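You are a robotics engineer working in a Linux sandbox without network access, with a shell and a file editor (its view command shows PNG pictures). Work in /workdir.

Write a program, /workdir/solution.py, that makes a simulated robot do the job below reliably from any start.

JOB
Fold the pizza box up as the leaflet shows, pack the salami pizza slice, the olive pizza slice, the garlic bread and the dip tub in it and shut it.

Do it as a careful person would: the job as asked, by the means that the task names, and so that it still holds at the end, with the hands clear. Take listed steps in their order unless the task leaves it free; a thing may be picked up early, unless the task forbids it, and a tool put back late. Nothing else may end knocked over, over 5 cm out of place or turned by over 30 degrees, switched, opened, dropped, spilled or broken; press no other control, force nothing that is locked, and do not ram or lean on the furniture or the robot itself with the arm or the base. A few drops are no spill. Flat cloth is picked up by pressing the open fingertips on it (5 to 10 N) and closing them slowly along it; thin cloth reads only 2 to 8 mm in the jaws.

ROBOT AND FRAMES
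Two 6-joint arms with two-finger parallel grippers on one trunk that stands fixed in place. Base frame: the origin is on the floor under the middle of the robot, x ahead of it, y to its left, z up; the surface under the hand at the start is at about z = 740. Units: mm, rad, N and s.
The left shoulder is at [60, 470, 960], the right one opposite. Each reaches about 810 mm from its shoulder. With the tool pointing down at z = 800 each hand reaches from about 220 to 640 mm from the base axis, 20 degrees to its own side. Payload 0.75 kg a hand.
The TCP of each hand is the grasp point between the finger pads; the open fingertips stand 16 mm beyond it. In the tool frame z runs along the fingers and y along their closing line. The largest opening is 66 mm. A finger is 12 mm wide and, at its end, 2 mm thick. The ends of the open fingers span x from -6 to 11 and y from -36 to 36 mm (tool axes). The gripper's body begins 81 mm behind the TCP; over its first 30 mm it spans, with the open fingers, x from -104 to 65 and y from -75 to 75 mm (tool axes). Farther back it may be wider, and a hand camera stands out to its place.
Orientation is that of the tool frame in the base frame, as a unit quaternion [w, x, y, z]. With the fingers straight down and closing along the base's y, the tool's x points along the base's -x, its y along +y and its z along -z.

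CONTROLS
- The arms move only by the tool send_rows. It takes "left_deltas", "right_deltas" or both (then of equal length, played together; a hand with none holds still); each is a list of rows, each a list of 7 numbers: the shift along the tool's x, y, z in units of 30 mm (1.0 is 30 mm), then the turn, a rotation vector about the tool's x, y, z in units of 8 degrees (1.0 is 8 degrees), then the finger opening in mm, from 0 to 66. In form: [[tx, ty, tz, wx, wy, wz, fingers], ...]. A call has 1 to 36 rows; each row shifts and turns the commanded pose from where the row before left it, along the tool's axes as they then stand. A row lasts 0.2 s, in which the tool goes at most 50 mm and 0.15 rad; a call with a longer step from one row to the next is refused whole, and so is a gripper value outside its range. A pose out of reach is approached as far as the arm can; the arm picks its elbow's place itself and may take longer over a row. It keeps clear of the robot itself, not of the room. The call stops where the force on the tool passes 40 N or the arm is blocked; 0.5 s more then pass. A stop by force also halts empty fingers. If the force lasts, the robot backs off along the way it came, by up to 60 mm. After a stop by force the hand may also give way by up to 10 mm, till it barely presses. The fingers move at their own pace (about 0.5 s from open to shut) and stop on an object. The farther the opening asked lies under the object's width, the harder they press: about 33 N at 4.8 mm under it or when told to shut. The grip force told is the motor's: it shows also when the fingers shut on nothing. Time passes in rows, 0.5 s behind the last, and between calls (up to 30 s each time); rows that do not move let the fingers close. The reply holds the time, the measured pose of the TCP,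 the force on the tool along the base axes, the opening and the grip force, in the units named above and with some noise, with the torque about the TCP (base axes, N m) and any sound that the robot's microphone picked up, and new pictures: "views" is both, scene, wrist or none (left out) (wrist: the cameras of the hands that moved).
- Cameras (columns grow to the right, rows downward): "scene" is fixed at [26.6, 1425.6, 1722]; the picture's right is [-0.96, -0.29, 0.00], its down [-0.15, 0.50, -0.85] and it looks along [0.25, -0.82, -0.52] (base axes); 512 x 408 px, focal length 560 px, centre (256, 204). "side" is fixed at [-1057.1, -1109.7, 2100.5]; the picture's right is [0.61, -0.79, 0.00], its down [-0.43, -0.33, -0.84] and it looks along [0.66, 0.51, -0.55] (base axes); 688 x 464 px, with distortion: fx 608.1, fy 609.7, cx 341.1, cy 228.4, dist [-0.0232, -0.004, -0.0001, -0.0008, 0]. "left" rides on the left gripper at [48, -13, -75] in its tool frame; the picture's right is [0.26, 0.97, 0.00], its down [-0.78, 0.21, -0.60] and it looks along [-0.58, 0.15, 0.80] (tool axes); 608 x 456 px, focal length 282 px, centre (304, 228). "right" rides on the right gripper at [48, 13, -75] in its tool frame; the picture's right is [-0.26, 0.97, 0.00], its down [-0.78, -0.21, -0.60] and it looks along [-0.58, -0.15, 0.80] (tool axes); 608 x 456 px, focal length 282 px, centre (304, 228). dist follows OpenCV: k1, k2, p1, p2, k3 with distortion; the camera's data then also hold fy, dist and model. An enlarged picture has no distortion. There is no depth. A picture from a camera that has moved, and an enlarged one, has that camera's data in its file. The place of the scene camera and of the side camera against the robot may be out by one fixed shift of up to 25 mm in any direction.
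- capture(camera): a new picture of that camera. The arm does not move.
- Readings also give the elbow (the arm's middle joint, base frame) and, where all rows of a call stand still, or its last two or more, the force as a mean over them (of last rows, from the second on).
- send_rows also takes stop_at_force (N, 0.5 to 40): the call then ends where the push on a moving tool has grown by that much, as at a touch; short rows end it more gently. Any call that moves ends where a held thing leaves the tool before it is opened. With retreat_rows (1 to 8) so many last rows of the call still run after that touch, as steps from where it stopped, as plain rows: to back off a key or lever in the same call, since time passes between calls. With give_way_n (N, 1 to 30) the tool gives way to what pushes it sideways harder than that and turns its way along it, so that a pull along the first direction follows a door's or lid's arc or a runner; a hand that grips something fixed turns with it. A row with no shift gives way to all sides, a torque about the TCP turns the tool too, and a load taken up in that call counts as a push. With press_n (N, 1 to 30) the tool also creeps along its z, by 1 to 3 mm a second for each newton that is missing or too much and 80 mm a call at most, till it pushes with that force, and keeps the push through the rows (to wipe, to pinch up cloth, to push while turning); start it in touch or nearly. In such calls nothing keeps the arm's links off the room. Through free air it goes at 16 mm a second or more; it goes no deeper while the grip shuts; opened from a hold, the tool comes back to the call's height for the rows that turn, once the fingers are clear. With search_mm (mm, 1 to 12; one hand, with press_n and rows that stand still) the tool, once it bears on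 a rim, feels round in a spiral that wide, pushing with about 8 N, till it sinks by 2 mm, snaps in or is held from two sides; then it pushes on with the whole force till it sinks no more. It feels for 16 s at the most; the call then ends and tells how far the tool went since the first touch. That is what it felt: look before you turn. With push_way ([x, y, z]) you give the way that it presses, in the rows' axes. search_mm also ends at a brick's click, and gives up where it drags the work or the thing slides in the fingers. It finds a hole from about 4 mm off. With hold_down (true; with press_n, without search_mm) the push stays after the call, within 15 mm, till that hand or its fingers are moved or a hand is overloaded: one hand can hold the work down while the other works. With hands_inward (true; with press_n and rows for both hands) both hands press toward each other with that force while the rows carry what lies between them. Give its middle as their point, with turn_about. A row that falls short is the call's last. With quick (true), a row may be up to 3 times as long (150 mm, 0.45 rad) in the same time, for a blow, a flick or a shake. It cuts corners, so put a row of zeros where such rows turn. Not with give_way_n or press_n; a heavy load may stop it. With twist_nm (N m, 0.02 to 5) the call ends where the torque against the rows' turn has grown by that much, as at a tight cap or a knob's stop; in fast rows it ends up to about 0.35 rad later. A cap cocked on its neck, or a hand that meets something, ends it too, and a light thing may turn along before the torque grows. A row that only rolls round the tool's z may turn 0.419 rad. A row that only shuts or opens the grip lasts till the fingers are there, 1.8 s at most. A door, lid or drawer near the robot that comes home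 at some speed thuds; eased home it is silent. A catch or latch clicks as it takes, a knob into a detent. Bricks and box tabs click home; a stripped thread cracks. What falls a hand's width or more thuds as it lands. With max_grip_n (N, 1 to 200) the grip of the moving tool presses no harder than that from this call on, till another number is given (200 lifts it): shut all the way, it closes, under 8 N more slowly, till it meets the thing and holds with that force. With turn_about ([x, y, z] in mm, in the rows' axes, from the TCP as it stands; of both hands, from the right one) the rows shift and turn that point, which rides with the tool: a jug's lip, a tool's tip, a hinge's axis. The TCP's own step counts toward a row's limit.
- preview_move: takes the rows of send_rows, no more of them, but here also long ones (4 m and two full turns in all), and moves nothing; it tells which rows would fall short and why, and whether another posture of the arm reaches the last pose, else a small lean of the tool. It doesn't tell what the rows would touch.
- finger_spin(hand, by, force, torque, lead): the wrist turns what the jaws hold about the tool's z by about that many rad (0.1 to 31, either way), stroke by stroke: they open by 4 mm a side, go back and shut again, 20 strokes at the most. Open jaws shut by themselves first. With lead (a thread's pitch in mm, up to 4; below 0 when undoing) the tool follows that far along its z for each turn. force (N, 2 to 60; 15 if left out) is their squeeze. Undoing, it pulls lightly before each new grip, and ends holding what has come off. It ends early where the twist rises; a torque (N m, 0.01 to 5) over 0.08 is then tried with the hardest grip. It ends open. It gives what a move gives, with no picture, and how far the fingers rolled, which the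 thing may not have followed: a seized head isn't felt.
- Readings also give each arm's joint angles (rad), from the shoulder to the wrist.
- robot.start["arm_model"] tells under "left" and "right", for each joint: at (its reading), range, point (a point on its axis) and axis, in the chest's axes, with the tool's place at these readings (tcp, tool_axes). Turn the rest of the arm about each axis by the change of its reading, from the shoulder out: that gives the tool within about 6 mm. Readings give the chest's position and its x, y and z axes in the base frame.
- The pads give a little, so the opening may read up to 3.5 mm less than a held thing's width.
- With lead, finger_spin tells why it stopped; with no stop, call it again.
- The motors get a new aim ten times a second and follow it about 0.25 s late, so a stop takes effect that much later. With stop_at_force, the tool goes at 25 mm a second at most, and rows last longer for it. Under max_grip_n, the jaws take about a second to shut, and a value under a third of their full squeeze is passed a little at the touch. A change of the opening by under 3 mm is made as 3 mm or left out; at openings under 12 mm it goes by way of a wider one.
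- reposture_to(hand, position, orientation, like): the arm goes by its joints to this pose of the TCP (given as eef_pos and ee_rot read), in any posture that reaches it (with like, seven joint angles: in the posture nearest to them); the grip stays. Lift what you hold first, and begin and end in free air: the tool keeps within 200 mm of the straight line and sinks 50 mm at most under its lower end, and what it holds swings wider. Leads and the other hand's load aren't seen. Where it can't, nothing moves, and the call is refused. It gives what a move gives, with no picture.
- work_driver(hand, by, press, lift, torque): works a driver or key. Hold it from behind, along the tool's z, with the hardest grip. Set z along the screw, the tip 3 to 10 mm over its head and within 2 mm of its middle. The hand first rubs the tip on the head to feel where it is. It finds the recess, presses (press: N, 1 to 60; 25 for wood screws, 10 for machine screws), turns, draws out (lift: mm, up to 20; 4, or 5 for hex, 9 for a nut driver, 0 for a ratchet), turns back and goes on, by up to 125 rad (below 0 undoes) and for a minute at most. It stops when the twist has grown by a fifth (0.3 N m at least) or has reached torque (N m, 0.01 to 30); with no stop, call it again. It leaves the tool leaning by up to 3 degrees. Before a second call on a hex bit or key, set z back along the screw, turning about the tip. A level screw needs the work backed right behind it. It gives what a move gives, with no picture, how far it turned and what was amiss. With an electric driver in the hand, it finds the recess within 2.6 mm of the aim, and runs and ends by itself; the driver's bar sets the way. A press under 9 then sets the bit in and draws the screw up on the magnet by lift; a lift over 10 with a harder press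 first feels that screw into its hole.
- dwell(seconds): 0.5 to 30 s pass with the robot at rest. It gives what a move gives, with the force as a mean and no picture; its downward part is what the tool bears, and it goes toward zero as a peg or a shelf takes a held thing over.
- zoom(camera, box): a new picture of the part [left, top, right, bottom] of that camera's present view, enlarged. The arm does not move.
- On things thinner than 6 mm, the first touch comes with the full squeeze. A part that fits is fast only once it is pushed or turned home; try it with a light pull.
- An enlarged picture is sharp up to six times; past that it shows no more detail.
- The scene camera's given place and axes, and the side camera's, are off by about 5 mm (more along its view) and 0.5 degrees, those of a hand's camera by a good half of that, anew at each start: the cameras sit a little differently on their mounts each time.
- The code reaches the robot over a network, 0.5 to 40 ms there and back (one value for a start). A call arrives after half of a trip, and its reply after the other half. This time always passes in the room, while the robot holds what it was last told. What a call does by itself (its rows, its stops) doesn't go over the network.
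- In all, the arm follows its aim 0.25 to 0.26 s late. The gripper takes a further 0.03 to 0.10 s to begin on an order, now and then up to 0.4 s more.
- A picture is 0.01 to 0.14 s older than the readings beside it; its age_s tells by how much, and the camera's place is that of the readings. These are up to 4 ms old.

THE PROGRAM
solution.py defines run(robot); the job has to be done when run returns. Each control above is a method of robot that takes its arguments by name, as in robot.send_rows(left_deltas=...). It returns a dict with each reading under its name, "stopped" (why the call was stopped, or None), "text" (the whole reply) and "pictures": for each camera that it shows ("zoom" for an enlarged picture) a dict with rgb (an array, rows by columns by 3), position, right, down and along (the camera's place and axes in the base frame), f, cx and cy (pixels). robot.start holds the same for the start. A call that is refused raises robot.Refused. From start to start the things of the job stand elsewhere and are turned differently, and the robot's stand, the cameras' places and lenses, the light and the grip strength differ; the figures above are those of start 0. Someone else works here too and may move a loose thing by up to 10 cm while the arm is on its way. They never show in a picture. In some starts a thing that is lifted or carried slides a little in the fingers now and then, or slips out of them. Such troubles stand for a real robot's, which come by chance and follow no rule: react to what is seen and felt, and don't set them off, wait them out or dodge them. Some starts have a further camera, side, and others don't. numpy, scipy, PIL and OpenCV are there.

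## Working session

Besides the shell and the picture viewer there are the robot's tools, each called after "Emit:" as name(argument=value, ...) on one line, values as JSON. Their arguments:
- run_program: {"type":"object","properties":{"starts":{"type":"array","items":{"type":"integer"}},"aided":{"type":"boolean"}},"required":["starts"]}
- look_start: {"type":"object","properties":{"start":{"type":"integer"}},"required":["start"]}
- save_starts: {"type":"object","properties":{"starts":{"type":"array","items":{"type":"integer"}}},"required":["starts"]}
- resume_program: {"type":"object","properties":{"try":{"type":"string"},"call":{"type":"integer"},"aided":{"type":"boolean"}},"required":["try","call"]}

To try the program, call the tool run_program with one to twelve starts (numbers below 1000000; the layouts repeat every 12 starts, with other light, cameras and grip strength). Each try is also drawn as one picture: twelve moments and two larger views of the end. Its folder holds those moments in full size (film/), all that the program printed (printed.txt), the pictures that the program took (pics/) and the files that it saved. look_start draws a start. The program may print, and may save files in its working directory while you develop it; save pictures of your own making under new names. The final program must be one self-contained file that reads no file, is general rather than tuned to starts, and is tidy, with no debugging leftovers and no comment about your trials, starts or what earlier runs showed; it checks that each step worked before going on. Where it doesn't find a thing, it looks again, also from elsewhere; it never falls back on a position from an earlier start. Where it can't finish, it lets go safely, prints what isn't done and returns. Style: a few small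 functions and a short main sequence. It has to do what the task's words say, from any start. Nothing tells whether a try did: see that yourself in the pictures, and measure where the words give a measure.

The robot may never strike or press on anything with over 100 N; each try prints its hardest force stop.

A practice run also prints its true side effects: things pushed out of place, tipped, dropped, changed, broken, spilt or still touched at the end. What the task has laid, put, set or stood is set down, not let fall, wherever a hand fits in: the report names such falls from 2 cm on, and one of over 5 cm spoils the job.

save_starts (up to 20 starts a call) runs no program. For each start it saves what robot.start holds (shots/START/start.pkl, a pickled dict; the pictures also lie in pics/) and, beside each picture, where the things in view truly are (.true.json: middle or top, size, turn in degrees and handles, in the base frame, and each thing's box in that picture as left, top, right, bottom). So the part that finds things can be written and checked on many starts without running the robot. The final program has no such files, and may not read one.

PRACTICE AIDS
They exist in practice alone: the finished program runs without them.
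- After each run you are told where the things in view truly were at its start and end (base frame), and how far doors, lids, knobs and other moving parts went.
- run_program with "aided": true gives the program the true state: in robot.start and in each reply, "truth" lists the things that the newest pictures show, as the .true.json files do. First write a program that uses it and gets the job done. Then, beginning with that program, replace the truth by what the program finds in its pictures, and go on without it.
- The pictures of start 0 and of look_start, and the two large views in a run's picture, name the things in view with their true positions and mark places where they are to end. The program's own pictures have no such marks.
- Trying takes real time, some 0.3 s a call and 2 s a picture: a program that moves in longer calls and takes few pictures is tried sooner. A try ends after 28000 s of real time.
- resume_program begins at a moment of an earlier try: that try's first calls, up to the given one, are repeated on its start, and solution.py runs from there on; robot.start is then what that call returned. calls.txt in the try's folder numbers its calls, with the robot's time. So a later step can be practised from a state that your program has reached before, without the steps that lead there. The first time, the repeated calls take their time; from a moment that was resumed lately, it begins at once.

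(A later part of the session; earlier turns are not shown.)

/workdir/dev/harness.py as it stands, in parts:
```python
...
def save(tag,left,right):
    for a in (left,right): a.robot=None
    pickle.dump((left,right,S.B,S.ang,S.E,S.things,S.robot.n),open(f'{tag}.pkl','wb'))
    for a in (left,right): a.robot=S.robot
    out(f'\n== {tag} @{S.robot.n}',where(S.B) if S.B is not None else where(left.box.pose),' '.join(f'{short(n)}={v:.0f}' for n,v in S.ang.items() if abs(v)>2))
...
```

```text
truly, at the start (base frame, mm): pizza box middle [358.0, -57.0, 741.0], turned -162.0 degrees; salami pizza slice middle [601.0, 338.0, 762.0], turned -172.0 degrees; pizza box inside top [358.0, -59.0, 743.0], turned -162.0 degrees; olive pizza slice middle [509.0, 312.0, 762.0], turned 3.0 degrees; garlic bread middle [417.0, 313.0, 761.0], turned 101.0 degrees; dip tub middle [339.0, 307.0, 763.0], turned 95.0 degrees; pizza box front wall middle [318.0, 62.0, 741.0], turned to -0.0 degrees (shut 90.0, open 0.0); pizza box wall top middle [309.0, 88.0, 741.0], turned to 0.0 degrees (shut 90.0, open 0.0); pizza box left side middle [472.0, -19.0, 741.0], turned to 0.0 degrees (shut 90.0, open 0.0); pizza box right side middle [243.0, -96.0, 741.0], turned to 0.0 degrees (shut 90.0, open 0.0); pizza box inner wall middle [301.0, 113.0, 741.0], turned to 0.0 degrees (shut 90.0, open 0.0); pizza box left front ear middle [432.0, 102.0, 741.0], turned to -0.0 degrees (shut 90.0, open 0.0); pizza box right front ear middle [203.0, 25.0, 741.0], turned to -0.0 degrees (shut 90.0, open 0.0); pizza board middle [479.0, 319.0, 746.0], turned 95.0 degrees; pizza box back wall middle [398.0, -177.0, 741.0], turned to -0.0 degrees (shut 90.0, open 0.0); pizza box left back ear middle [512.0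, -138.0, 741.0], turned to 0.0 degrees (shut 90.0, open 0.0)
truly, at the end (base frame, mm): pizza box middle [327.0, 41.0, 741.0], turned -179.0 degrees; salami pizza slice middle [274.0, 88.0, 753.0], turned -139.0 degrees; pizza box inside top [327.0, 39.0, 743.0], turned -179.0 degrees; olive pizza slice middle [357.0, 89.0, 753.0], turned -132.0 degrees; garlic bread middle [289.0, -3.0, 752.0], turned -134.0 degrees; dip tub middle [367.0, -2.0, 754.0], turned 179.0 degrees; pizza board middle [479.0, 319.0, 746.0], turned 95.0 degrees; pizza box wall top middle [326.0, 139.0, 790.0], turned to 80.7 degrees (shut 90.0, open 0.0); pizza box left front ear middle [394.0, 140.0, 766.0], turned to 89.6 degrees (shut 90.0, open 0.0); pizza box front wall middle [326.0, 143.0, 766.0], turned to 89.5 degrees (shut 90.0, open 0.0); pizza box inner wall middle [326.0, 136.0, 767.0], turned to 98.3 degrees (shut 90.0, open 0.0); pizza box lid flap middle [326.0, 130.0, 763.0], turned to 95.6 degrees (shut 90.0, open 0.0); pizza box right front ear middle [259.0, 139.0, 766.0], turned to 89.6 degrees (shut 90.0, open 0.0); pizza box lid middle [327.0, 36.0, 786.0], turned to 91.8 degrees (shut 90.0, open 0.0); pizza box left side middle [424.0, 42.0, 766.0], turned to 89.4 degrees (shut 90.0, open 0.0); pizza box left lid wing middle [420.0, 40.0, 767.0], turned to 87.8 degrees (shut 90.0, open 0.0)
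truly, parts that move: pizza box front wall turns from 90 (shut) to 0 (open) degrees: -0 at the start, -2.3 to 90.5 on the way, 89.5 at the end; pizza box wall top turns from 90 (shut) to 0 (open) degrees: 0 at the start, -0.2 to 97.2 on the way, 80.7 at the end; pizza box left side turns from 90 (shut) to 0 (open) degrees: 0 at the start, -0.1 to 142.6 on the way, 89.4 at the end; pizza box right side turns from 90 (shut) to 0 (open) degrees: 0 at the start, 0 to 144.8 on the way, 89.4 at the end; pizza box inner wall turns from 90 (shut) to 0 (open) degrees: 0 at the start, -0.3 to 109.3 on the way, 98.3 at the end; pizza box left front ear turns from 90 (shut) to 0 (open) degrees: -0 at the start, -13.7 to 145.3 on the way, 89.6 at the end; pizza box right front ear turns from 90 (shut) to 0 (open) degrees: -0 at the start, -19.8 to 149.8 on the way, 89.6 at the end; pizza box back wall turns from 90 (shut) to 0 (open) degrees: -0 at the start, -2.5 to 90.5 on the way, 90.2 at the end

start 131: the program ran to its end; ended at 2187 s after 1353 calls; force stops 3, the hardest at 40 N; side effects: none; picture: runs/126_start131/film.png
truly, at the start (base frame, mm): pizza box middle [463.0, -104.0, 741.0], turned 176.0 degrees; salami pizza slice middle [687.0, 292.0, 762.0], turned -165.0 degrees; pizza box inside top [463.0, -106.0, 743.0], turned 176.0 degrees; olive pizza slice middle [599.0, 254.0, 762.0], turned 10.0 degrees; garlic bread middle [508.0, 243.0, 761.0], turned 108.0 degrees; dip tub middle [431.0, 227.0, 763.0], turned 102.0 degrees; pizza box right side middle [342.0, -97.0, 741.0], turned to 0.0 degrees (shut 90.0, open 0.0); pizza box right front ear middle [350.0, 30.0, 741.0], turned to -0.0 degrees (shut 90.0, open 0.0);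 pizza box right back ear middle [335.0, -222.0, 741.0], turned to 0.0 degrees (shut 90.0, open 0.0); pizza box front wall middle [470.0, 21.0, 741.0], turned to -0.0 degrees (shut 90.0, open 0.0); pizza box wall top middle [472.0, 49.0, 741.0], turned to 0.0 degrees (shut 90.0, open 0.0); pizza box inner wall middle [474.0, 75.0, 741.0], turned to 0.0 degrees (shut 90.0, open 0.0); pizza box back wall middle [455.0, -230.0, 741.0], turned to -0.0 degrees (shut 90.0, open 0.0); pizza box left side middle [583.0, -112.0, 741.0], turned to 0.0 degrees (shut 90.0, open 0.0); pizza box left front ear middle [591.0, 16.0, 741.0], turned to -0.0 degrees (shut 90.0, open 0.0); pizza box right lid wing middle [336.0, -346.0, 741.0], turned to 0.0 degrees (shut 90.0, open 0.0)
truly, at the end (base frame, mm): pizza box middle [358.0, 31.0, 741.0], turned 179.0 degrees; salami pizza slice middle [310.0, 79.0, 753.0], turned -137.0 degrees; pizza box inside top [358.0, 29.0, 743.0], turned 179.0 degrees; olive pizza slice middle [396.0, 70.0, 753.0], turned -149.0 degrees; garlic bread middle [317.0, -12.0, 752.0], turned -135.0 degrees; dip tub middle [397.0, -11.0, 754.0], turned 177.0 degrees; pizza box wall top middle [360.0, 129.0, 790.0], turned to 79.8 degrees (shut 90.0, open 0.0); pizza box front wall middle [360.0, 133.0, 766.0], turned to 89.5 degrees (shut 90.0, open 0.0); pizza box inner wall middle [360.0, 126.0, 767.0], turned to 99.2 degrees (shut 90.0, open 0.0); pizza box left front ear middle [428.0, 128.0, 766.0], turned to 89.6 degrees (shut 90.0, open 0.0); pizza box lid flap middle [360.0, 118.0, 763.0], turned to 101.2 degrees (shut 90.0, open 0.0); pizza box right front ear middle [293.0, 131.0, 766.0], turned to 89.6 degrees (shut 90.0, open 0.0); pizza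 board middle [569.0, 257.0, 746.0], turned 102.0 degrees; pizza box lid middle [358.0, 26.0, 786.0], turned to 92.0 degrees (shut 90.0, open 0.0); pizza box left side middle [454.0, 28.0, 766.0], turned to 89.4 degrees (shut 90.0, open 0.0); pizza box left lid wing middle [450.0, 26.0, 767.0], turned to 87.8 degrees (shut 90.0, open 0.0)
truly, parts that move: pizza box right side turns from 90 (shut) to 0 (open) degrees: 0 at the start, 0 to 143.4 on the way, 89.4 at the end; pizza box right front ear turns from 90 (shut) to 0 (open) degrees: -0 at the start, -15.4 to 148.1 on the way, 89.6 at the end; pizza box right back ear turns from 90 (shut) to 0 (open) degrees: 0 at the start, -15.9 to 148.6 on the way, 89.7 at the end; pizza box front wall turns from 90 (shut) to 0 (open) degrees: -0 at the start, -1.5 to 90.5 on the way, 89.5 at the end; pizza box wall top turns from 90 (shut) to 0 (open) degrees: 0 at the start, -0.2 to 97.7 on the way, 79.8 at the end; pizza box inner wall turns from 90 (shut) to 0 (open) degrees: 0 at the start, -0.9 to 108.8 on the way, 99.2 at the end; pizza box back wall turns from 90 (shut) to 0 (open) degrees: -0 at the start, -2.5 to 90.5 on the way, 90.2 at the end; pizza box left side turns from 90 (shut) to 0 (open) degrees: 0 at the start, 0 to 144 on the way, 89.4 at the end

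start 132: the program ran to its end; ended at 2047 s after 1266 calls; force stops 1, the hardest at 40 N; side effects: none; picture: runs/126_start132/film.png
truly, at the start (base frame, mm): pizza box middle [426.0, -43.0, 741.0], turned -160.0 degrees; salami pizza slice middle [577.0, 375.0, 762.0], turned -150.0 degrees; pizza box inside top [427.0, -45.0, 743.0], turned -160.0 degrees; olive pizza slice middle [501.0, 317.0, 762.0], turned 25.0 degrees; garlic bread middle [415.0, 284.0, 761.0], turned 123.0 degrees; dip tub middle [346.0, 249.0, 763.0], turned 117.0 degrees; pizza box right front ear middle [269.0, 35.0, 741.0], turned to -0.0 degrees (shut 90.0, open 0.0); pizza box right side middle [313.0, -85.0, 741.0], turned to 0.0 degrees (shut 90.0, open 0.0); pizza box front wall middle [383.0, 75.0, 741.0], turned to -0.0 degrees (shut 90.0, open 0.0); pizza box wall top middle [373.0, 100.0, 741.0], turned to 0.0 degrees (shut 90.0, open 0.0); pizza box inner wall middle [364.0, 126.0, 741.0], turned to 0.0 degrees (shut 90.0, open 0.0); pizza box right back ear middle [357.0, -203.0, 741.0], turned to 0.0 degrees (shut 90.0, open 0.0); pizza box back wall middle [470.0, -162.0, 741.0], turned to -0.0 degrees (shut 90.0, open 0.0); pizza board middle [472.0, 312.0, 746.0], turned 117.0 degrees; pizza box left front ear middle [495.0, 118.0, 741.0], turned to -0.0 degrees (shut 90.0, open 0.0); pizza box left side middle [540.0, -2.0, 741.0], turned to 0.0 degrees (shut 90.0, open 0.0)
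truly, at the end (base frame, mm): pizza box middle [327.0, 44.0, 741.0], turned -180.0 degrees; salami pizza slice middle [279.0, 91.0, 753.0], turned -134.0 degrees; pizza box inside top [327.0, 42.0, 743.0], turned -180.0 degrees; olive pizza slice middle [360.0, 93.0, 753.0], turned -135.0 degrees; garlic bread middle [286.0, 0.0, 752.0], turned -132.0 degrees; dip tub middle [368.0, -1.0, 754.0], turned -141.0 degrees; pizza board middle [470.0, 312.0, 746.0], turned 117.0 degrees; pizza box wall top middle [327.0, 142.0, 790.0], turned to 81.3 degrees (shut 90.0, open 0.0); pizza box front wall middle [327.0, 146.0, 766.0], turned to 89.5 degrees (shut 90.0, open 0.0); pizza box left front ear middle [394.0, 142.0, 766.0], turned to 89.6 degrees (shut 90.0, open 0.0); pizza box inner wall middle [327.0, 138.0, 767.0], turned to 97.7 degrees (shut 90.0, open 0.0); pizza box lid flap middle [327.0, 132.0, 763.0], turned to 96.3 degrees (shut 90.0, open 0.0); pizza box right front ear middle [259.0, 142.0, 766.0], turned to 89.6 degrees (shut 90.0, open 0.0); pizza box lid middle [327.0, 39.0, 786.0], turned to 91.9 degrees (shut 90.0, open 0.0); pizza box left side middle [424.0, 44.0, 766.0], turned to 89.4 degrees (shut 90.0, open 0.0); pizza box left lid wing middle [420.0, 42.0, 767.0], turned to 87.8 degrees (shut 90.0, open 0.0)
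truly, parts that move: pizza box right front ear turns from 90 (shut) to 0 (open) degrees: -0 at the start, -22.2 to 149 on the way, 89.6 at the end; pizza box right side turns from 90 (shut) to 0 (open) degrees: 0 at the start, 0 to 145.8 on the way, 89.4 at the end; pizza box front wall turns from 90 (shut) to 0 (open) degrees: -0 at the start, -1.9 to 90.5 on the way, 89.5 at the end; pizza box wall top turns from 90 (shut) to 0 (open) degrees: 0 at the start, -0.2 to 97.3 on the way, 81.3 at the end; pizza box inner wall turns from 90 (shut) to 0 (open) degrees: 0 at the start, -1.4 to 109.4 on the way, 97.7 at the end; pizza box right back ear turns from 90 (shut) to 0 (open) degrees: 0 at the start, -22.6 to 149.1 on the way, 89.7 at the end; pizza box back wall turns from 90 (shut) to 0 (open) degrees: -0 at the start, -2.5 to 90.5 on the way, 90.1 at the end; pizza box left front ear turns from 90 (shut) to 0 (open) degrees: -0 at the start, -18.5 to 146.6 on the way, 89.6 at the end

start 133: the program ran to its end; ended at 2252 s after 1456 calls; force stops 2, the hardest at 40 N; side effects: none; picture: runs/126_start133/film.png
truly, at the start (base frame, mm): pizza box middle [384.0, -146.0, 741.0], turned 176.0 degrees; salami pizza slice middle [345.0, 281.0, 762.0], turned -5.0 degrees; pizza box inside top [384.0, -147.0, 743.0], turned 176.0 degrees; olive pizza slice middle [440.0, 286.0, 762.0], turned 170.0 degrees; garlic bread middle [530.0, 265.0, 761.0], turned -92.0 degrees; dip tub middle [607.0, 254.0, 763.0], turned -98.0 degrees; pizza box right front ear middle [272.0, -11.0, 741.0], turned to -0.0 degrees (shut 90.0, open 0.0); pizza box right side middle [264.0, -138.0, 741.0], turned to 0.0 degrees (shut 90.0, open 0.0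); pizza box front wall middle [392.0, -20.0, 741.0], turned to -0.0 degrees (shut 90.0, open 0.0); pizza box wall top middle [394.0, 7.0, 741.0], turned to 0.0 degrees (shut 90.0, open 0.0); pizza box inner wall middle [396.0, 34.0, 741.0], turned to 0.0 degrees (shut 90.0, open 0.0); pizza box right back ear middle [256.0, -263.0, 741.0], turned to 0.0 degrees (shut 90.0, open 0.0); pizza box left front ear middle [513.0, -26.0, 741.0], turned to -0.0 degrees (shut 90.0, open 0.0); pizza board middle [467.0, 273.0, 746.0], turned -98.0 degrees; pizza box left side middle [504.0, -154.0, 741.0], turned to 0.0 degrees (shut 90.0, open 0.0); pizza box back wall middle [376.0, -271.0, 741.0], turned to -0.0 degrees (shut 90.0, open 0.0)
truly, at the end (base frame, mm): pizza box middle [353.0, 34.0, 741.0], turned 179.0 degrees; salami pizza slice middle [308.0, 83.0, 753.0], turned -137.0 degrees; pizza box inside top [353.0, 32.0, 743.0], turned 179.0 degrees; olive pizza slice middle [386.0, 82.0, 753.0], turned -135.0 degrees; garlic bread middle [312.0, -10.0, 752.0], turned 43.0 degrees; dip tub middle [392.0, -11.0, 754.0], turned -23.0 degrees; pizza board middle [467.0, 273.0, 746.0], turned -98.0 degrees; pizza box wall top middle [355.0, 132.0, 790.0], turned to 80.4 degrees (shut 90.0, open 0.0); pizza box front wall middle [356.0, 136.0, 766.0], turned to 89.5 degrees (shut 90.0, open 0.0); pizza box inner wall middle [355.0, 129.0, 767.0], turned to 98.6 degrees (shut 90.0, open 0.0); pizza box left front ear middle [423.0, 131.0, 766.0], turned to 89.6 degrees (shut 90.0, open 0.0); pizza box lid flap middle [355.0, 121.0, 763.0], turned to 100.1 degrees (shut 90.0, open 0.0); pizza box right front ear middle [288.0, 134.0, 766.0], turned to 89.6 degrees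 (shut 90.0, open 0.0); pizza box lid middle [353.0, 29.0, 786.0], turned to 91.9 degrees (shut 90.0, open 0.0); pizza box left side middle [450.0, 32.0, 766.0], turned to 89.4 degrees (shut 90.0, open 0.0); pizza box left lid wing middle [446.0, 29.0, 767.0], turned to 87.8 degrees (shut 90.0, open 0.0)
truly, parts that move: pizza box right front ear turns from 90 (shut) to 0 (open) degrees: -0 at the start, -19.4 to 148.8 on the way, 89.6 at the end; pizza box right side turns from 90 (shut) to 0 (open) degrees: 0 at the start, 0 to 144.6 on the way, 89.4 at the end; pizza box front wall turns from 90 (shut) to 0 (open) degrees: -0 at the start, -1.3 to 90.5 on the way, 89.5 at the end; pizza box wall top turns from 90 (shut) to 0 (open) degrees: 0 at the start, -0.2 to 97.1 on the way, 80.4 at the end; pizza box inner wall turns from 90 (shut) to 0 (open) degrees: 0 at the start, -0.8 to 107.1 on the way, 98.6 at the end; pizza box right back ear turns from 90 (shut) to 0 (open) degrees: 0 at the start, -19.8 to 149.7 on the way, 89.7 at the end; pizza box left front ear turns from 90 (shut) to 0 (open) degrees: -0 at the start, -19.5 to 150.8 on the way, 89.6 at the end; pizza box left side turns from 90 (shut) to 0 (open) degrees: 0 at the start, 0 to 144.9 on the way, 89.4 at the end

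start 134: the program ran to its end; ended at 2065 s after 1319 calls; force stops 1, the hardest at 40 N; side effects: none; picture: runs/126_start134/film.png
truly, at the start (base frame, mm): pizza box middle [397.0, -72.0, 741.0], turned 158.0 degrees; salami pizza slice middle [540.0, 340.0, 762.0], turned -154.0 degrees; pizza box inside top [396.0, -73.0, 743.0], turned 158.0 degrees; olive pizza slice middle [461.0, 286.0, 762.0], turned 21.0 degrees; garlic bread middle [373.0, 259.0, 761.0], turned 119.0 degrees; dip tub middle [301.0, 228.0, 763.0], turned 113.0 degrees; pizza box right side middle [285.0, -26.0, 741.0], turned to 0.0 degrees (shut 90.0, open 0.0); pizza box right front ear middle [334.0, 92.0, 741.0], turned to -0.0 degrees (shut 90.0, open 0.0); pizza box right back ear middle [238.0, -142.0, 741.0], turned to 0.0 degrees (shut 90.0, open 0.0); pizza box front wall middle [445.0, 44.0, 741.0], turned to -0.0 degrees (shut 90.0, open 0.0); pizza box back wall middle [349.0, -188.0, 741.0], turned to -0.0 degrees (shut 90.0, open 0.0); pizza box wall top middle [455.0, 70.0, 741.0], turned to 0.0 degrees (shut 90.0, open 0.0); pizza box inner wall middle [466.0, 95.0, 741.0], turned to 0.0 degrees (shut 90.0, open 0.0); pizza board middle [431.0, 283.0, 746.0], turned 113.0 degrees; pizza box left side middle [508.0, -118.0, 741.0], turned to 0.0 degrees (shut 90.0, open 0.0); pizza box right lid wing middle [199.0, -260.0, 741.0], turned to 0.0 degrees (shut 90.0, open 0.0)
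truly, at the end (base frame, mm): pizza box middle [356.0, 33.0, 741.0], turned 179.0 degrees; salami pizza slice middle [307.0, 82.0, 753.0], turned -137.0 degrees; pizza box inside top [356.0, 31.0, 743.0], turned 179.0 degrees; olive pizza slice middle [386.0, 80.0, 753.0], turned -134.0 degrees; garlic bread middle [316.0, -10.0, 752.0], turned -138.0 degrees; dip tub middle [398.0, -14.0, 754.0], turned -149.0 degrees; pizza board middle [430.0, 284.0, 746.0], turned 113.0 degrees; pizza box wall top middle [357.0, 131.0, 790.0], turned to 80.6 degrees (shut 90.0, open 0.0); pizza box front wall middle [357.0, 134.0, 766.0], turned to 89.5 degrees (shut 90.0, open 0.0); pizza box inner wall middle [357.0, 127.0, 767.0], turned to 98.5 degrees (shut 90.0, open 0.0); pizza box left front ear middle [424.0, 130.0, 766.0], turned to 89.6 degrees (shut 90.0, open 0.0); pizza box lid flap middle [357.0, 120.0, 763.0], turned to 100.0 degrees (shut 90.0, open 0.0); pizza box right front ear middle [289.0, 132.0, 766.0], turned to 89.6 degrees (shut 90.0, open 0.0); pizza box lid middle [356.0, 28.0, 786.0], turned to 91.8 degrees (shut 90.0, open 0.0); pizza box left side middle [453.0, 32.0, 766.0], turned to 89.4 degrees (shut 90.0, open 0.0); pizza box left lid wing middle [448.0, 29.0, 767.0], turned to 87.8 degrees (shut 90.0, open 0.0)
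truly, parts that move: pizza box right side turns from 90 (shut) to 0 (open) degrees: 0 at the start, 0 to 144.5 on the way, 89.4 at the end; pizza box right front ear turns from 90 (shut) to 0 (open) degrees: -0 at the start, -19 to 149.4 on the way, 89.6 at the end; pizza box right back ear turns from 90 (shut) to 0 (open) degrees: 0 at the start, -19.4 to 149.6 on the way, 89.8 at the end; pizza box front wall turns from 90 (shut) to 0 (open) degrees: -0 at the start, -1.7 to 90.5 on the way, 89.5 at the end; pizza box back wall turns from 90 (shut) to 0 (open) degrees: -0 at the start, -2.5 to 90.3 on the way, 90.3 at the end; pizza box wall top turns from 90 (shut) to 0 (open) degrees: 0 at the start, -0.2 to 97.3 on the way, 80.6 at the end; pizza box inner wall turns from 90 (shut) to 0 (open) degrees: 0 at the start, -1.1 to 106.9 on the way, 98.5 at the end; pizza box left side turns from 90 (shut) to 0 (open) degrees: 0 at the start, 0 to 144.9 on the way, 89.4 at the end

start 135: the program ran to its end; ended at 2091 s after 1283 calls; force stops 2, the hardest at 41 N; side effects: none; picture: runs/126_start135/film.png
truly, at the start (base frame, mm): pizza box middle [381.0, -133.0, 741.0], turned 175.0 degrees; salami pizza slice middle [364.0, 436.0, 762.0], turned -51.0 degrees; pizza box inside top [381.0, -135.0, 743.0], turned 175.0 degrees; olive pizza slice middle [434.0, 370.0, 762.0], turned 124.0 degrees; garlic bread middle [480.0, 291.0, 761.0], turned -138.0 degrees; dip tub middle [526.0, 228.0, 763.0], turned -144.0 degrees; pizza board middle [443.0, 342.0, 746.0], turned -144.0 degrees; pizza box right front ear middle [273.0, 5.0, 741.0], turned to -0.0 degrees (shut 90.0, open 0.0); pizza box front wall middle [392.0,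 -8.0, 741.0], turned to -0.0 degrees (shut 90.0, open 0.0); pizza box right side middle [261.0, -122.0, 741.0], turned to 0.0 degrees (shut 90.0, open 0.0); pizza box wall top middle [395.0, 19.0, 741.0], turned to -0.0 degrees (shut 90.0, open 0.0); pizza box inner wall middle [397.0, 46.0, 741.0], turned to 0.0 degrees (shut 90.0, open 0.0); pizza box left front ear middle [513.0, -17.0, 741.0], turned to -0.0 degrees (shut 90.0, open 0.0); pizza box right back ear middle [249.0, -247.0, 741.0], turned to 0.0 degrees (shut 90.0, open 0.0); pizza box left side middle [501.0, -144.0, 741.0], turned to 0.0 degrees (shut 90.0, open 0.0); pizza box back wall middle [369.0, -258.0, 741.0], turned to -0.0 degrees (shut 90.0, open 0.0)
truly, at the end (base frame, mm): pizza box middle [336.0, 35.0, 741.0], turned -180.0 degrees; salami pizza slice middle [306.0, 85.0, 753.0], turned 134.0 degrees; pizza box inside top [336.0, 33.0, 743.0], turned -180.0 degrees; olive pizza slice middle [386.0, 84.0, 753.0], turned 136.0 degrees; garlic bread middle [297.0, -9.0, 752.0], turned -135.0 degrees; dip tub middle [375.0, -10.0, 754.0], turned -81.0 degrees; pizza board middle [443.0, 342.0, 746.0], turned -144.0 degrees; pizza box wall top middle [336.0, 134.0, 790.0], turned to 80.2 degrees (shut 90.0, open 0.0); pizza box left front ear middle [403.0, 134.0, 766.0], turned to 89.6 degrees (shut 90.0, open 0.0); pizza box front wall middle [336.0, 137.0, 766.0], turned to 89.5 degrees (shut 90.0, open 0.0); pizza box inner wall middle [336.0, 130.0, 767.0], turned to 98.8 degrees (shut 90.0, open 0.0); pizza box lid flap middle [336.0, 122.0, 763.0], turned to 101.2 degrees (shut 90.0, open 0.0); pizza box right front ear middle [268.0, 133.0, 766.0], turned to 89.6 degrees (shut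 90.0, open 0.0); pizza box lid middle [336.0, 30.0, 786.0], turned to 91.9 degrees (shut 90.0, open 0.0); pizza box left side middle [433.0, 36.0, 766.0], turned to 89.4 degrees (shut 90.0, open 0.0); pizza box left lid wing middle [429.0, 34.0, 767.0], turned to 87.8 degrees (shut 90.0, open 0.0)
truly, parts that move: pizza box right front ear turns from 90 (shut) to 0 (open) degrees: -0 at the start, -20.2 to 149.8 on the way, 89.6 at the end; pizza box front wall turns from 90 (shut) to 0 (open) degrees: -0 at the start, -2.6 to 90.5 on the way, 89.5 at the end; pizza box right side turns from 90 (shut) to 0 (open) degrees: 0 at the start, -0.1 to 145.1 on the way, 89.4 at the end; pizza box wall top turns from 90 (shut) to 0 (open) degrees: -0 at the start, -0.2 to 97.9 on the way, 80.2 at the end; pizza box inner wall turns from 90 (shut) to 0 (open) degrees: 0 at the start, -0.2 to 110 on the way, 98.8 at the end; pizza box left front ear turns from 90 (shut) to 0 (open) degrees: -0 at the start, -21.2 to 150.1 on the way, 89.6 at the end; pizza box right back ear turns from 90 (shut) to 0 (open) degrees: 0 at the start, -20.6 to 148.1 on the way, 89.7 at the end; pizza box left side turns from 90 (shut) to 0 (open) degrees: 0 at the start, 0 to 145.4 on the way, 89.4 at the end
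```

```bash
cd /workdir; for s in $(seq 124 135); do echo "$s: $(cat runs/126_start$s/printed.txt | tail -2)"; done
```

```text
124: 
125: 
126: 
127: Stopped because the tabs of the front wall did not click in. Not done: rolling the front wall, folding up the flaps of the lid, raising the back wall, packing the food, shutting the lid
128: 
129: 
130: 
131: 
132: 
133: 
134: 
135: 
```

```bash
cd /workdir && cmp solution.py tmp/final_126.py && echo same && wc -l solution.py && ls -d runs/126_* && ls runs/126_start130 && for d in runs/126_*; do echo "== $d"; cat $d/printed.txt | tail -n 12; done
```

```text
same
1383 solution.py
runs/126_start124
runs/126_start125
runs/126_start126
runs/126_start127
runs/126_start128
runs/126_start129
runs/126_start130
runs/126_start131
runs/126_start132
runs/126_start133
runs/126_start134
runs/126_start135
calls.txt
film
film.png
pics
printed.txt
solution.py
== runs/126_start124
== runs/126_start125
== runs/126_start126
== runs/126_start127
Stopped because the tabs of the front wall did not click in. Not done: rolling the front wall, folding up the flaps of the lid, raising the back wall, packing the food, shutting the lid
== runs/126_start128
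== runs/126_start129
== runs/126_start130
== runs/126_start131
== runs/126_start132
== runs/126_start133
== runs/126_start134
== runs/126_start135
```

View /workdir/runs/126_start130/film.png

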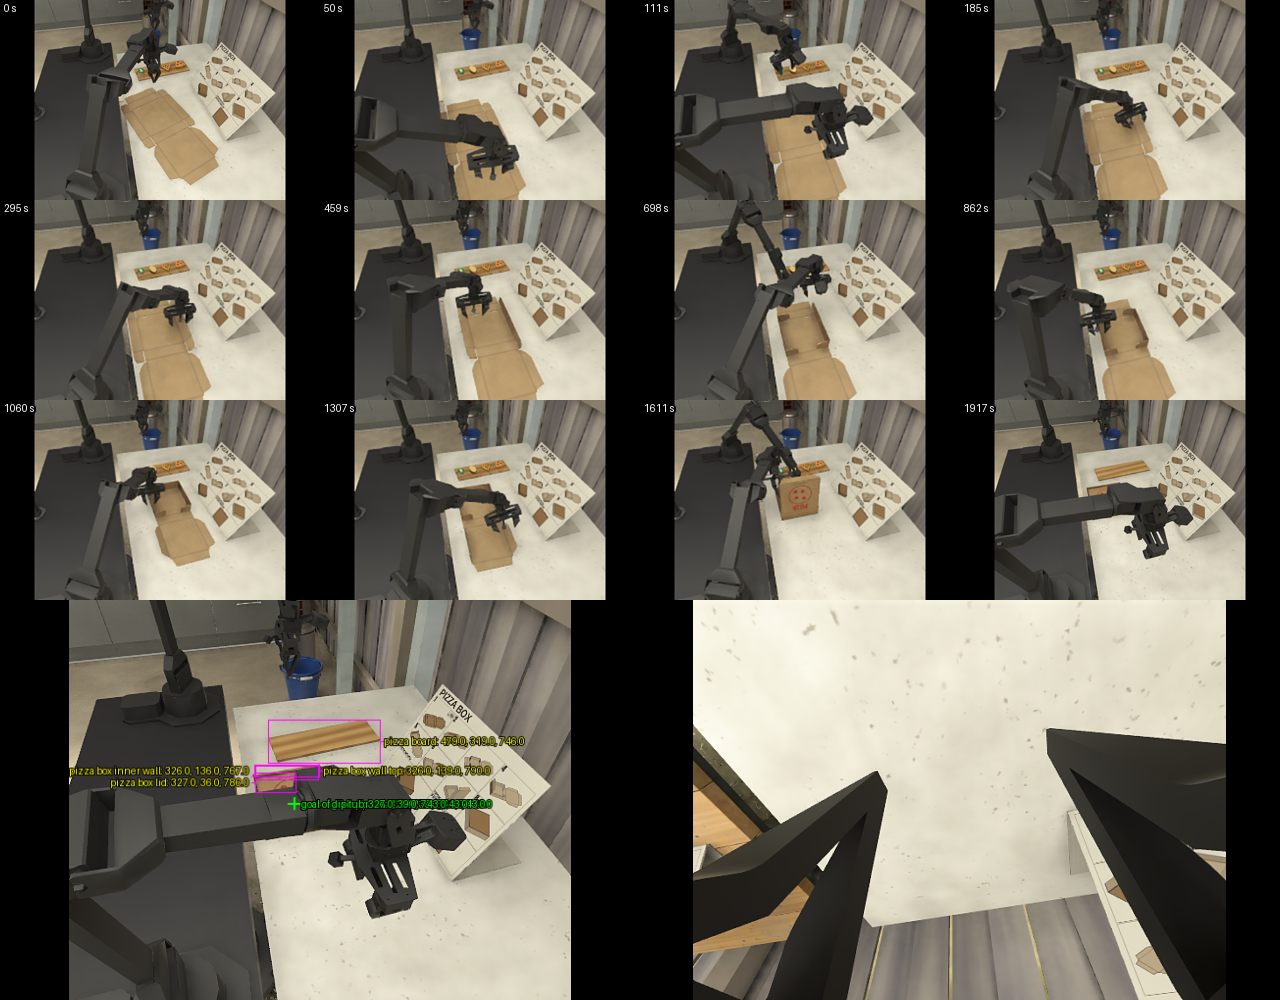

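View /workdir/runs/126_start127/film.png

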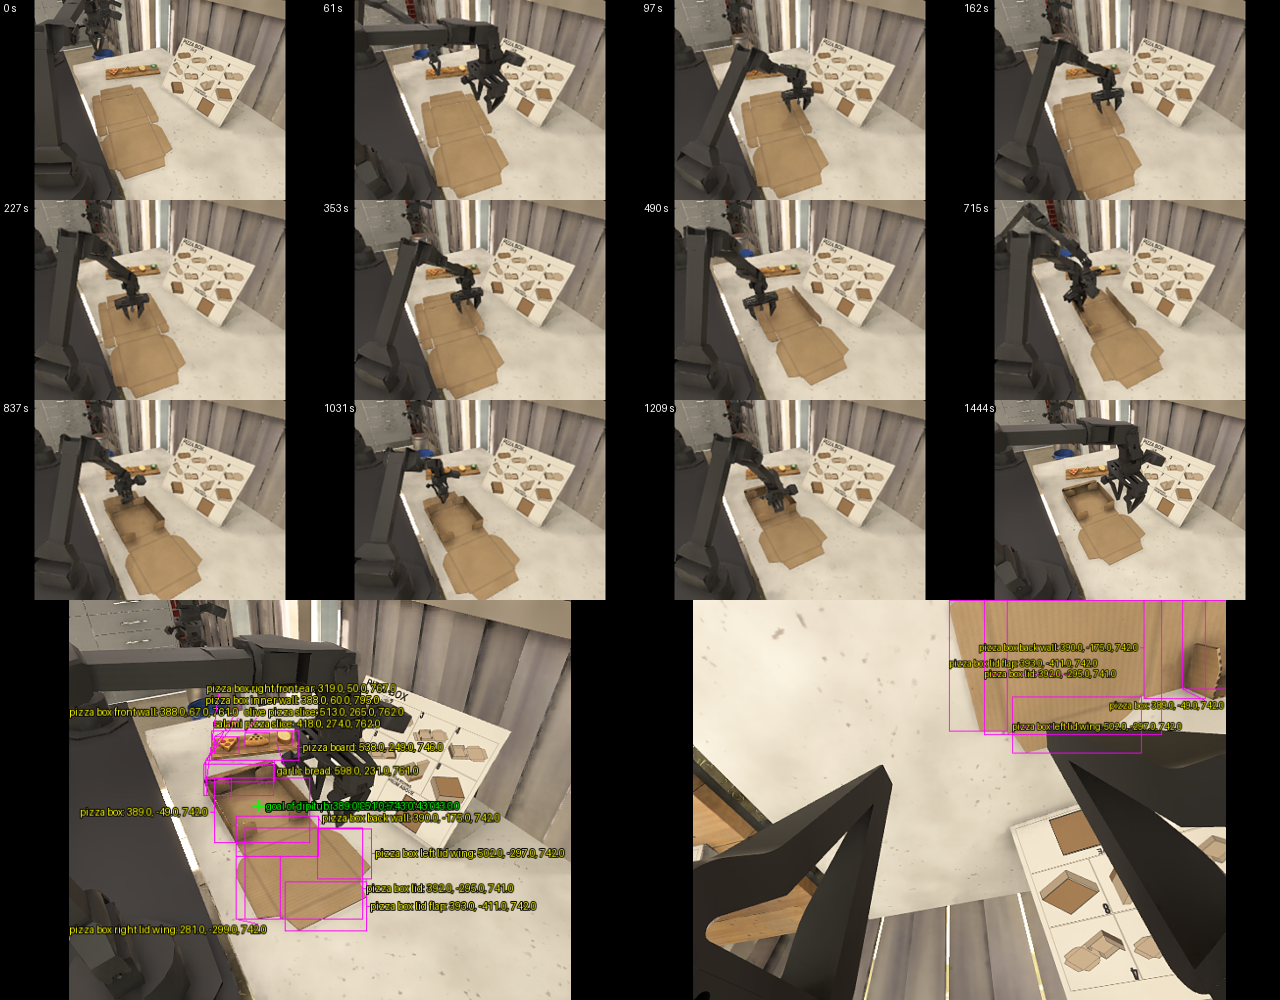

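```bash
cd /workdir && ls runs/126_start130/film && head -n 5 runs/126_start130/calls.txt | cut -c1-300 && for d in runs/126_*; do echo "$d $(wc -l < $d/calls.txt) $(cmp $d/solution.py solution.py && echo same)"; done; grep -n -i -E "slip|left the|leaves|lost" runs/126_*/calls.txt | cut -c1-220 | head -20; grep -n -E "open\(|np\.load|pickle|truth|imread|imwrite" solution.py
```

```text
00_0s.png
01_50s.png
02_111s.png
03_185s.png
04_295s.png
05_459s.png
06_698s.png
07_862s.png
08_1060s.png
09_1307s.png
10_1611s.png
11_1917s.png
1 2.4 s send_rows
2 2.4 s capture
3 8.2 s send_rows
4 9.5 s send_rows
5 10.9 s send_rows
runs/126_start124 1877 same
runs/126_start125 1597 same
runs/126_start126 1372 same
runs/126_start127 890 same
runs/126_start128 1381 same
runs/126_start129 1406 same
runs/126_start130 1181 same
runs/126_start131 1353 same
runs/126_start132 1266 same
runs/126_start133 1456 same
runs/126_start134 1319 same
runs/126_start135 1283 same
```

```bash
cd /workdir && for d in runs/126_*; do echo "$d: $(ls $d/pics/*.png | xargs -n1 basename | sort -t_ -k1,1n | tail -n 4 | tr '\n' ' ')"; done
python3 - <<'E'
import glob,os
from PIL import Image, ImageDraw
ds=sorted(glob.glob('runs/126_*'))
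W,H=400,300
sheet=Image.new('RGB',(W*4,H*3))
for i,d in enumerate(ds):
    ps=sorted(glob.glob(d+'/pics/*.png'),key=lambda p:int(os.path.basename(p).split('_')[0]))
    im=Image.open(ps[-1]).convert('RGB').resize((W,H))
    ImageDraw.Draw(im).text((4,4),d[-3:]+' '+os.path.basename(ps[-1]),fill=(255,0,0))
    sheet.paste(im,((i%4)*W,(i//4)*H))
sheet.save('tmp/ends_126.png')
E
```

```text
runs/126_start124: 1925_left.png 1927_left.png 1934_right.png 1951_right.png 
runs/126_start125: 1644_left.png 1646_left.png 1653_right.png 1669_right.png 
runs/126_start126: 1418_left.png 1420_left.png 1425_right.png 1441_right.png 
runs/126_start127: 923_right.png 931_right.png 935_left.png 949_left.png 
runs/126_start128: 1425_left.png 1427_left.png 1433_right.png 1450_right.png 
runs/126_start129: 1451_left.png 1453_left.png 1459_right.png 1476_right.png 
runs/126_start130: 1223_left.png 1225_left.png 1230_right.png 1247_right.png 
runs/126_start131: 1395_left.png 1397_left.png 1404_right.png 1421_right.png 
runs/126_start132: 1310_left.png 1312_left.png 1317_right.png 1334_right.png 
runs/126_start133: 1501_left.png 1503_left.png 1508_right.png 1524_right.png 
runs/126_start134: 1362_left.png 1364_left.png 1371_right.png 1387_right.png 
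runs/126_start135: 1328_left.png 1330_left.png 1335_right.png 1351_right.png 
```

View /workdir/tmp/ends_126.png

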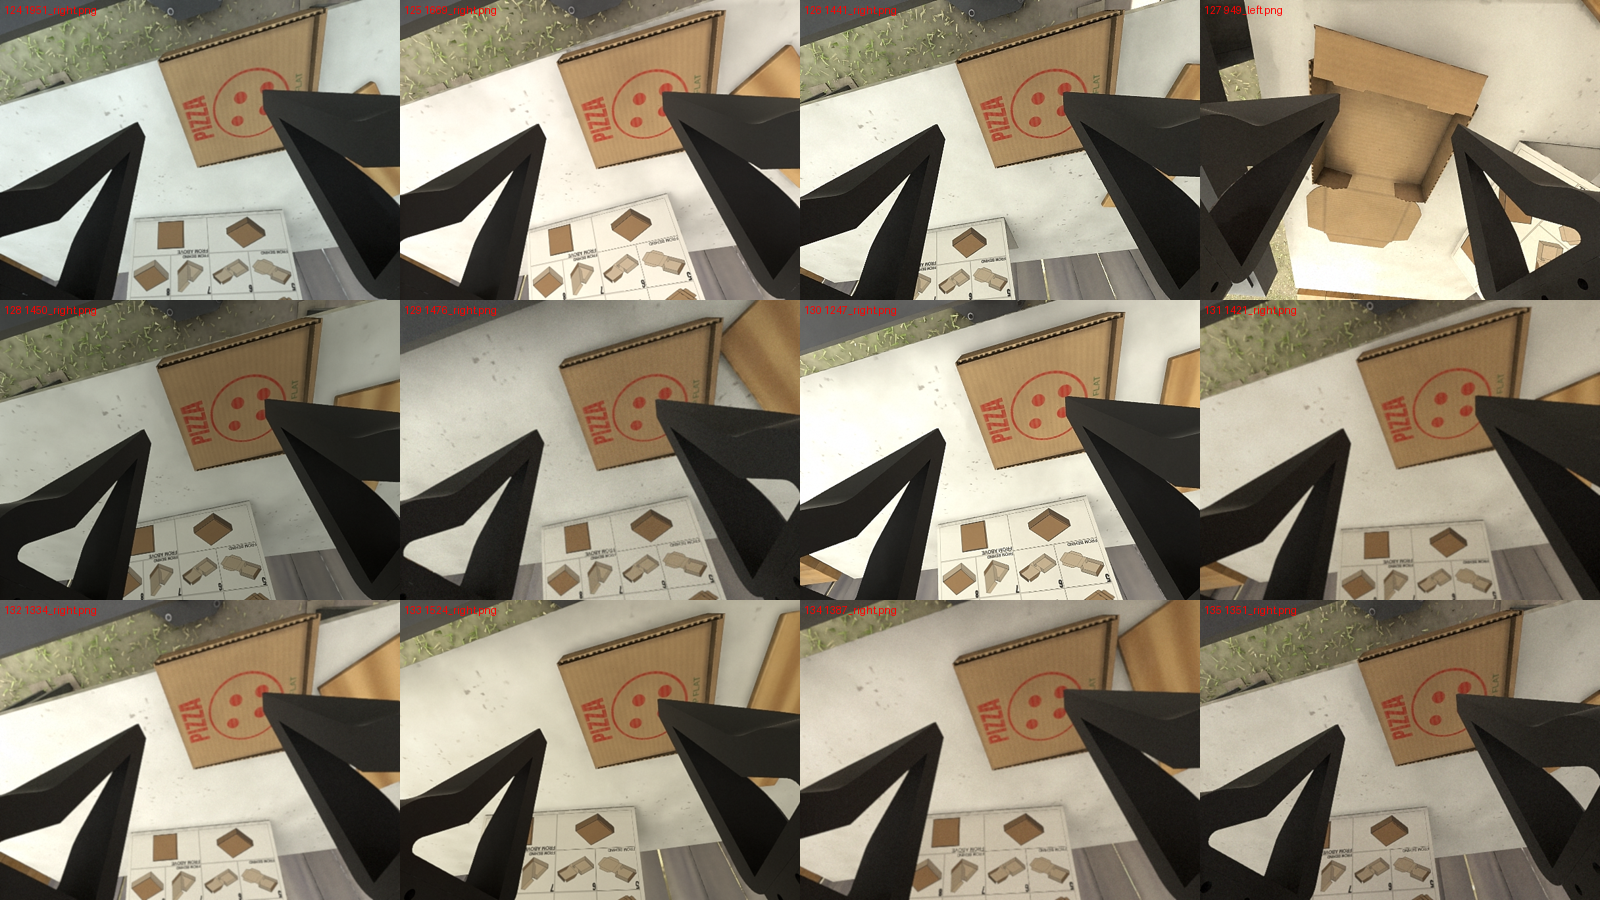

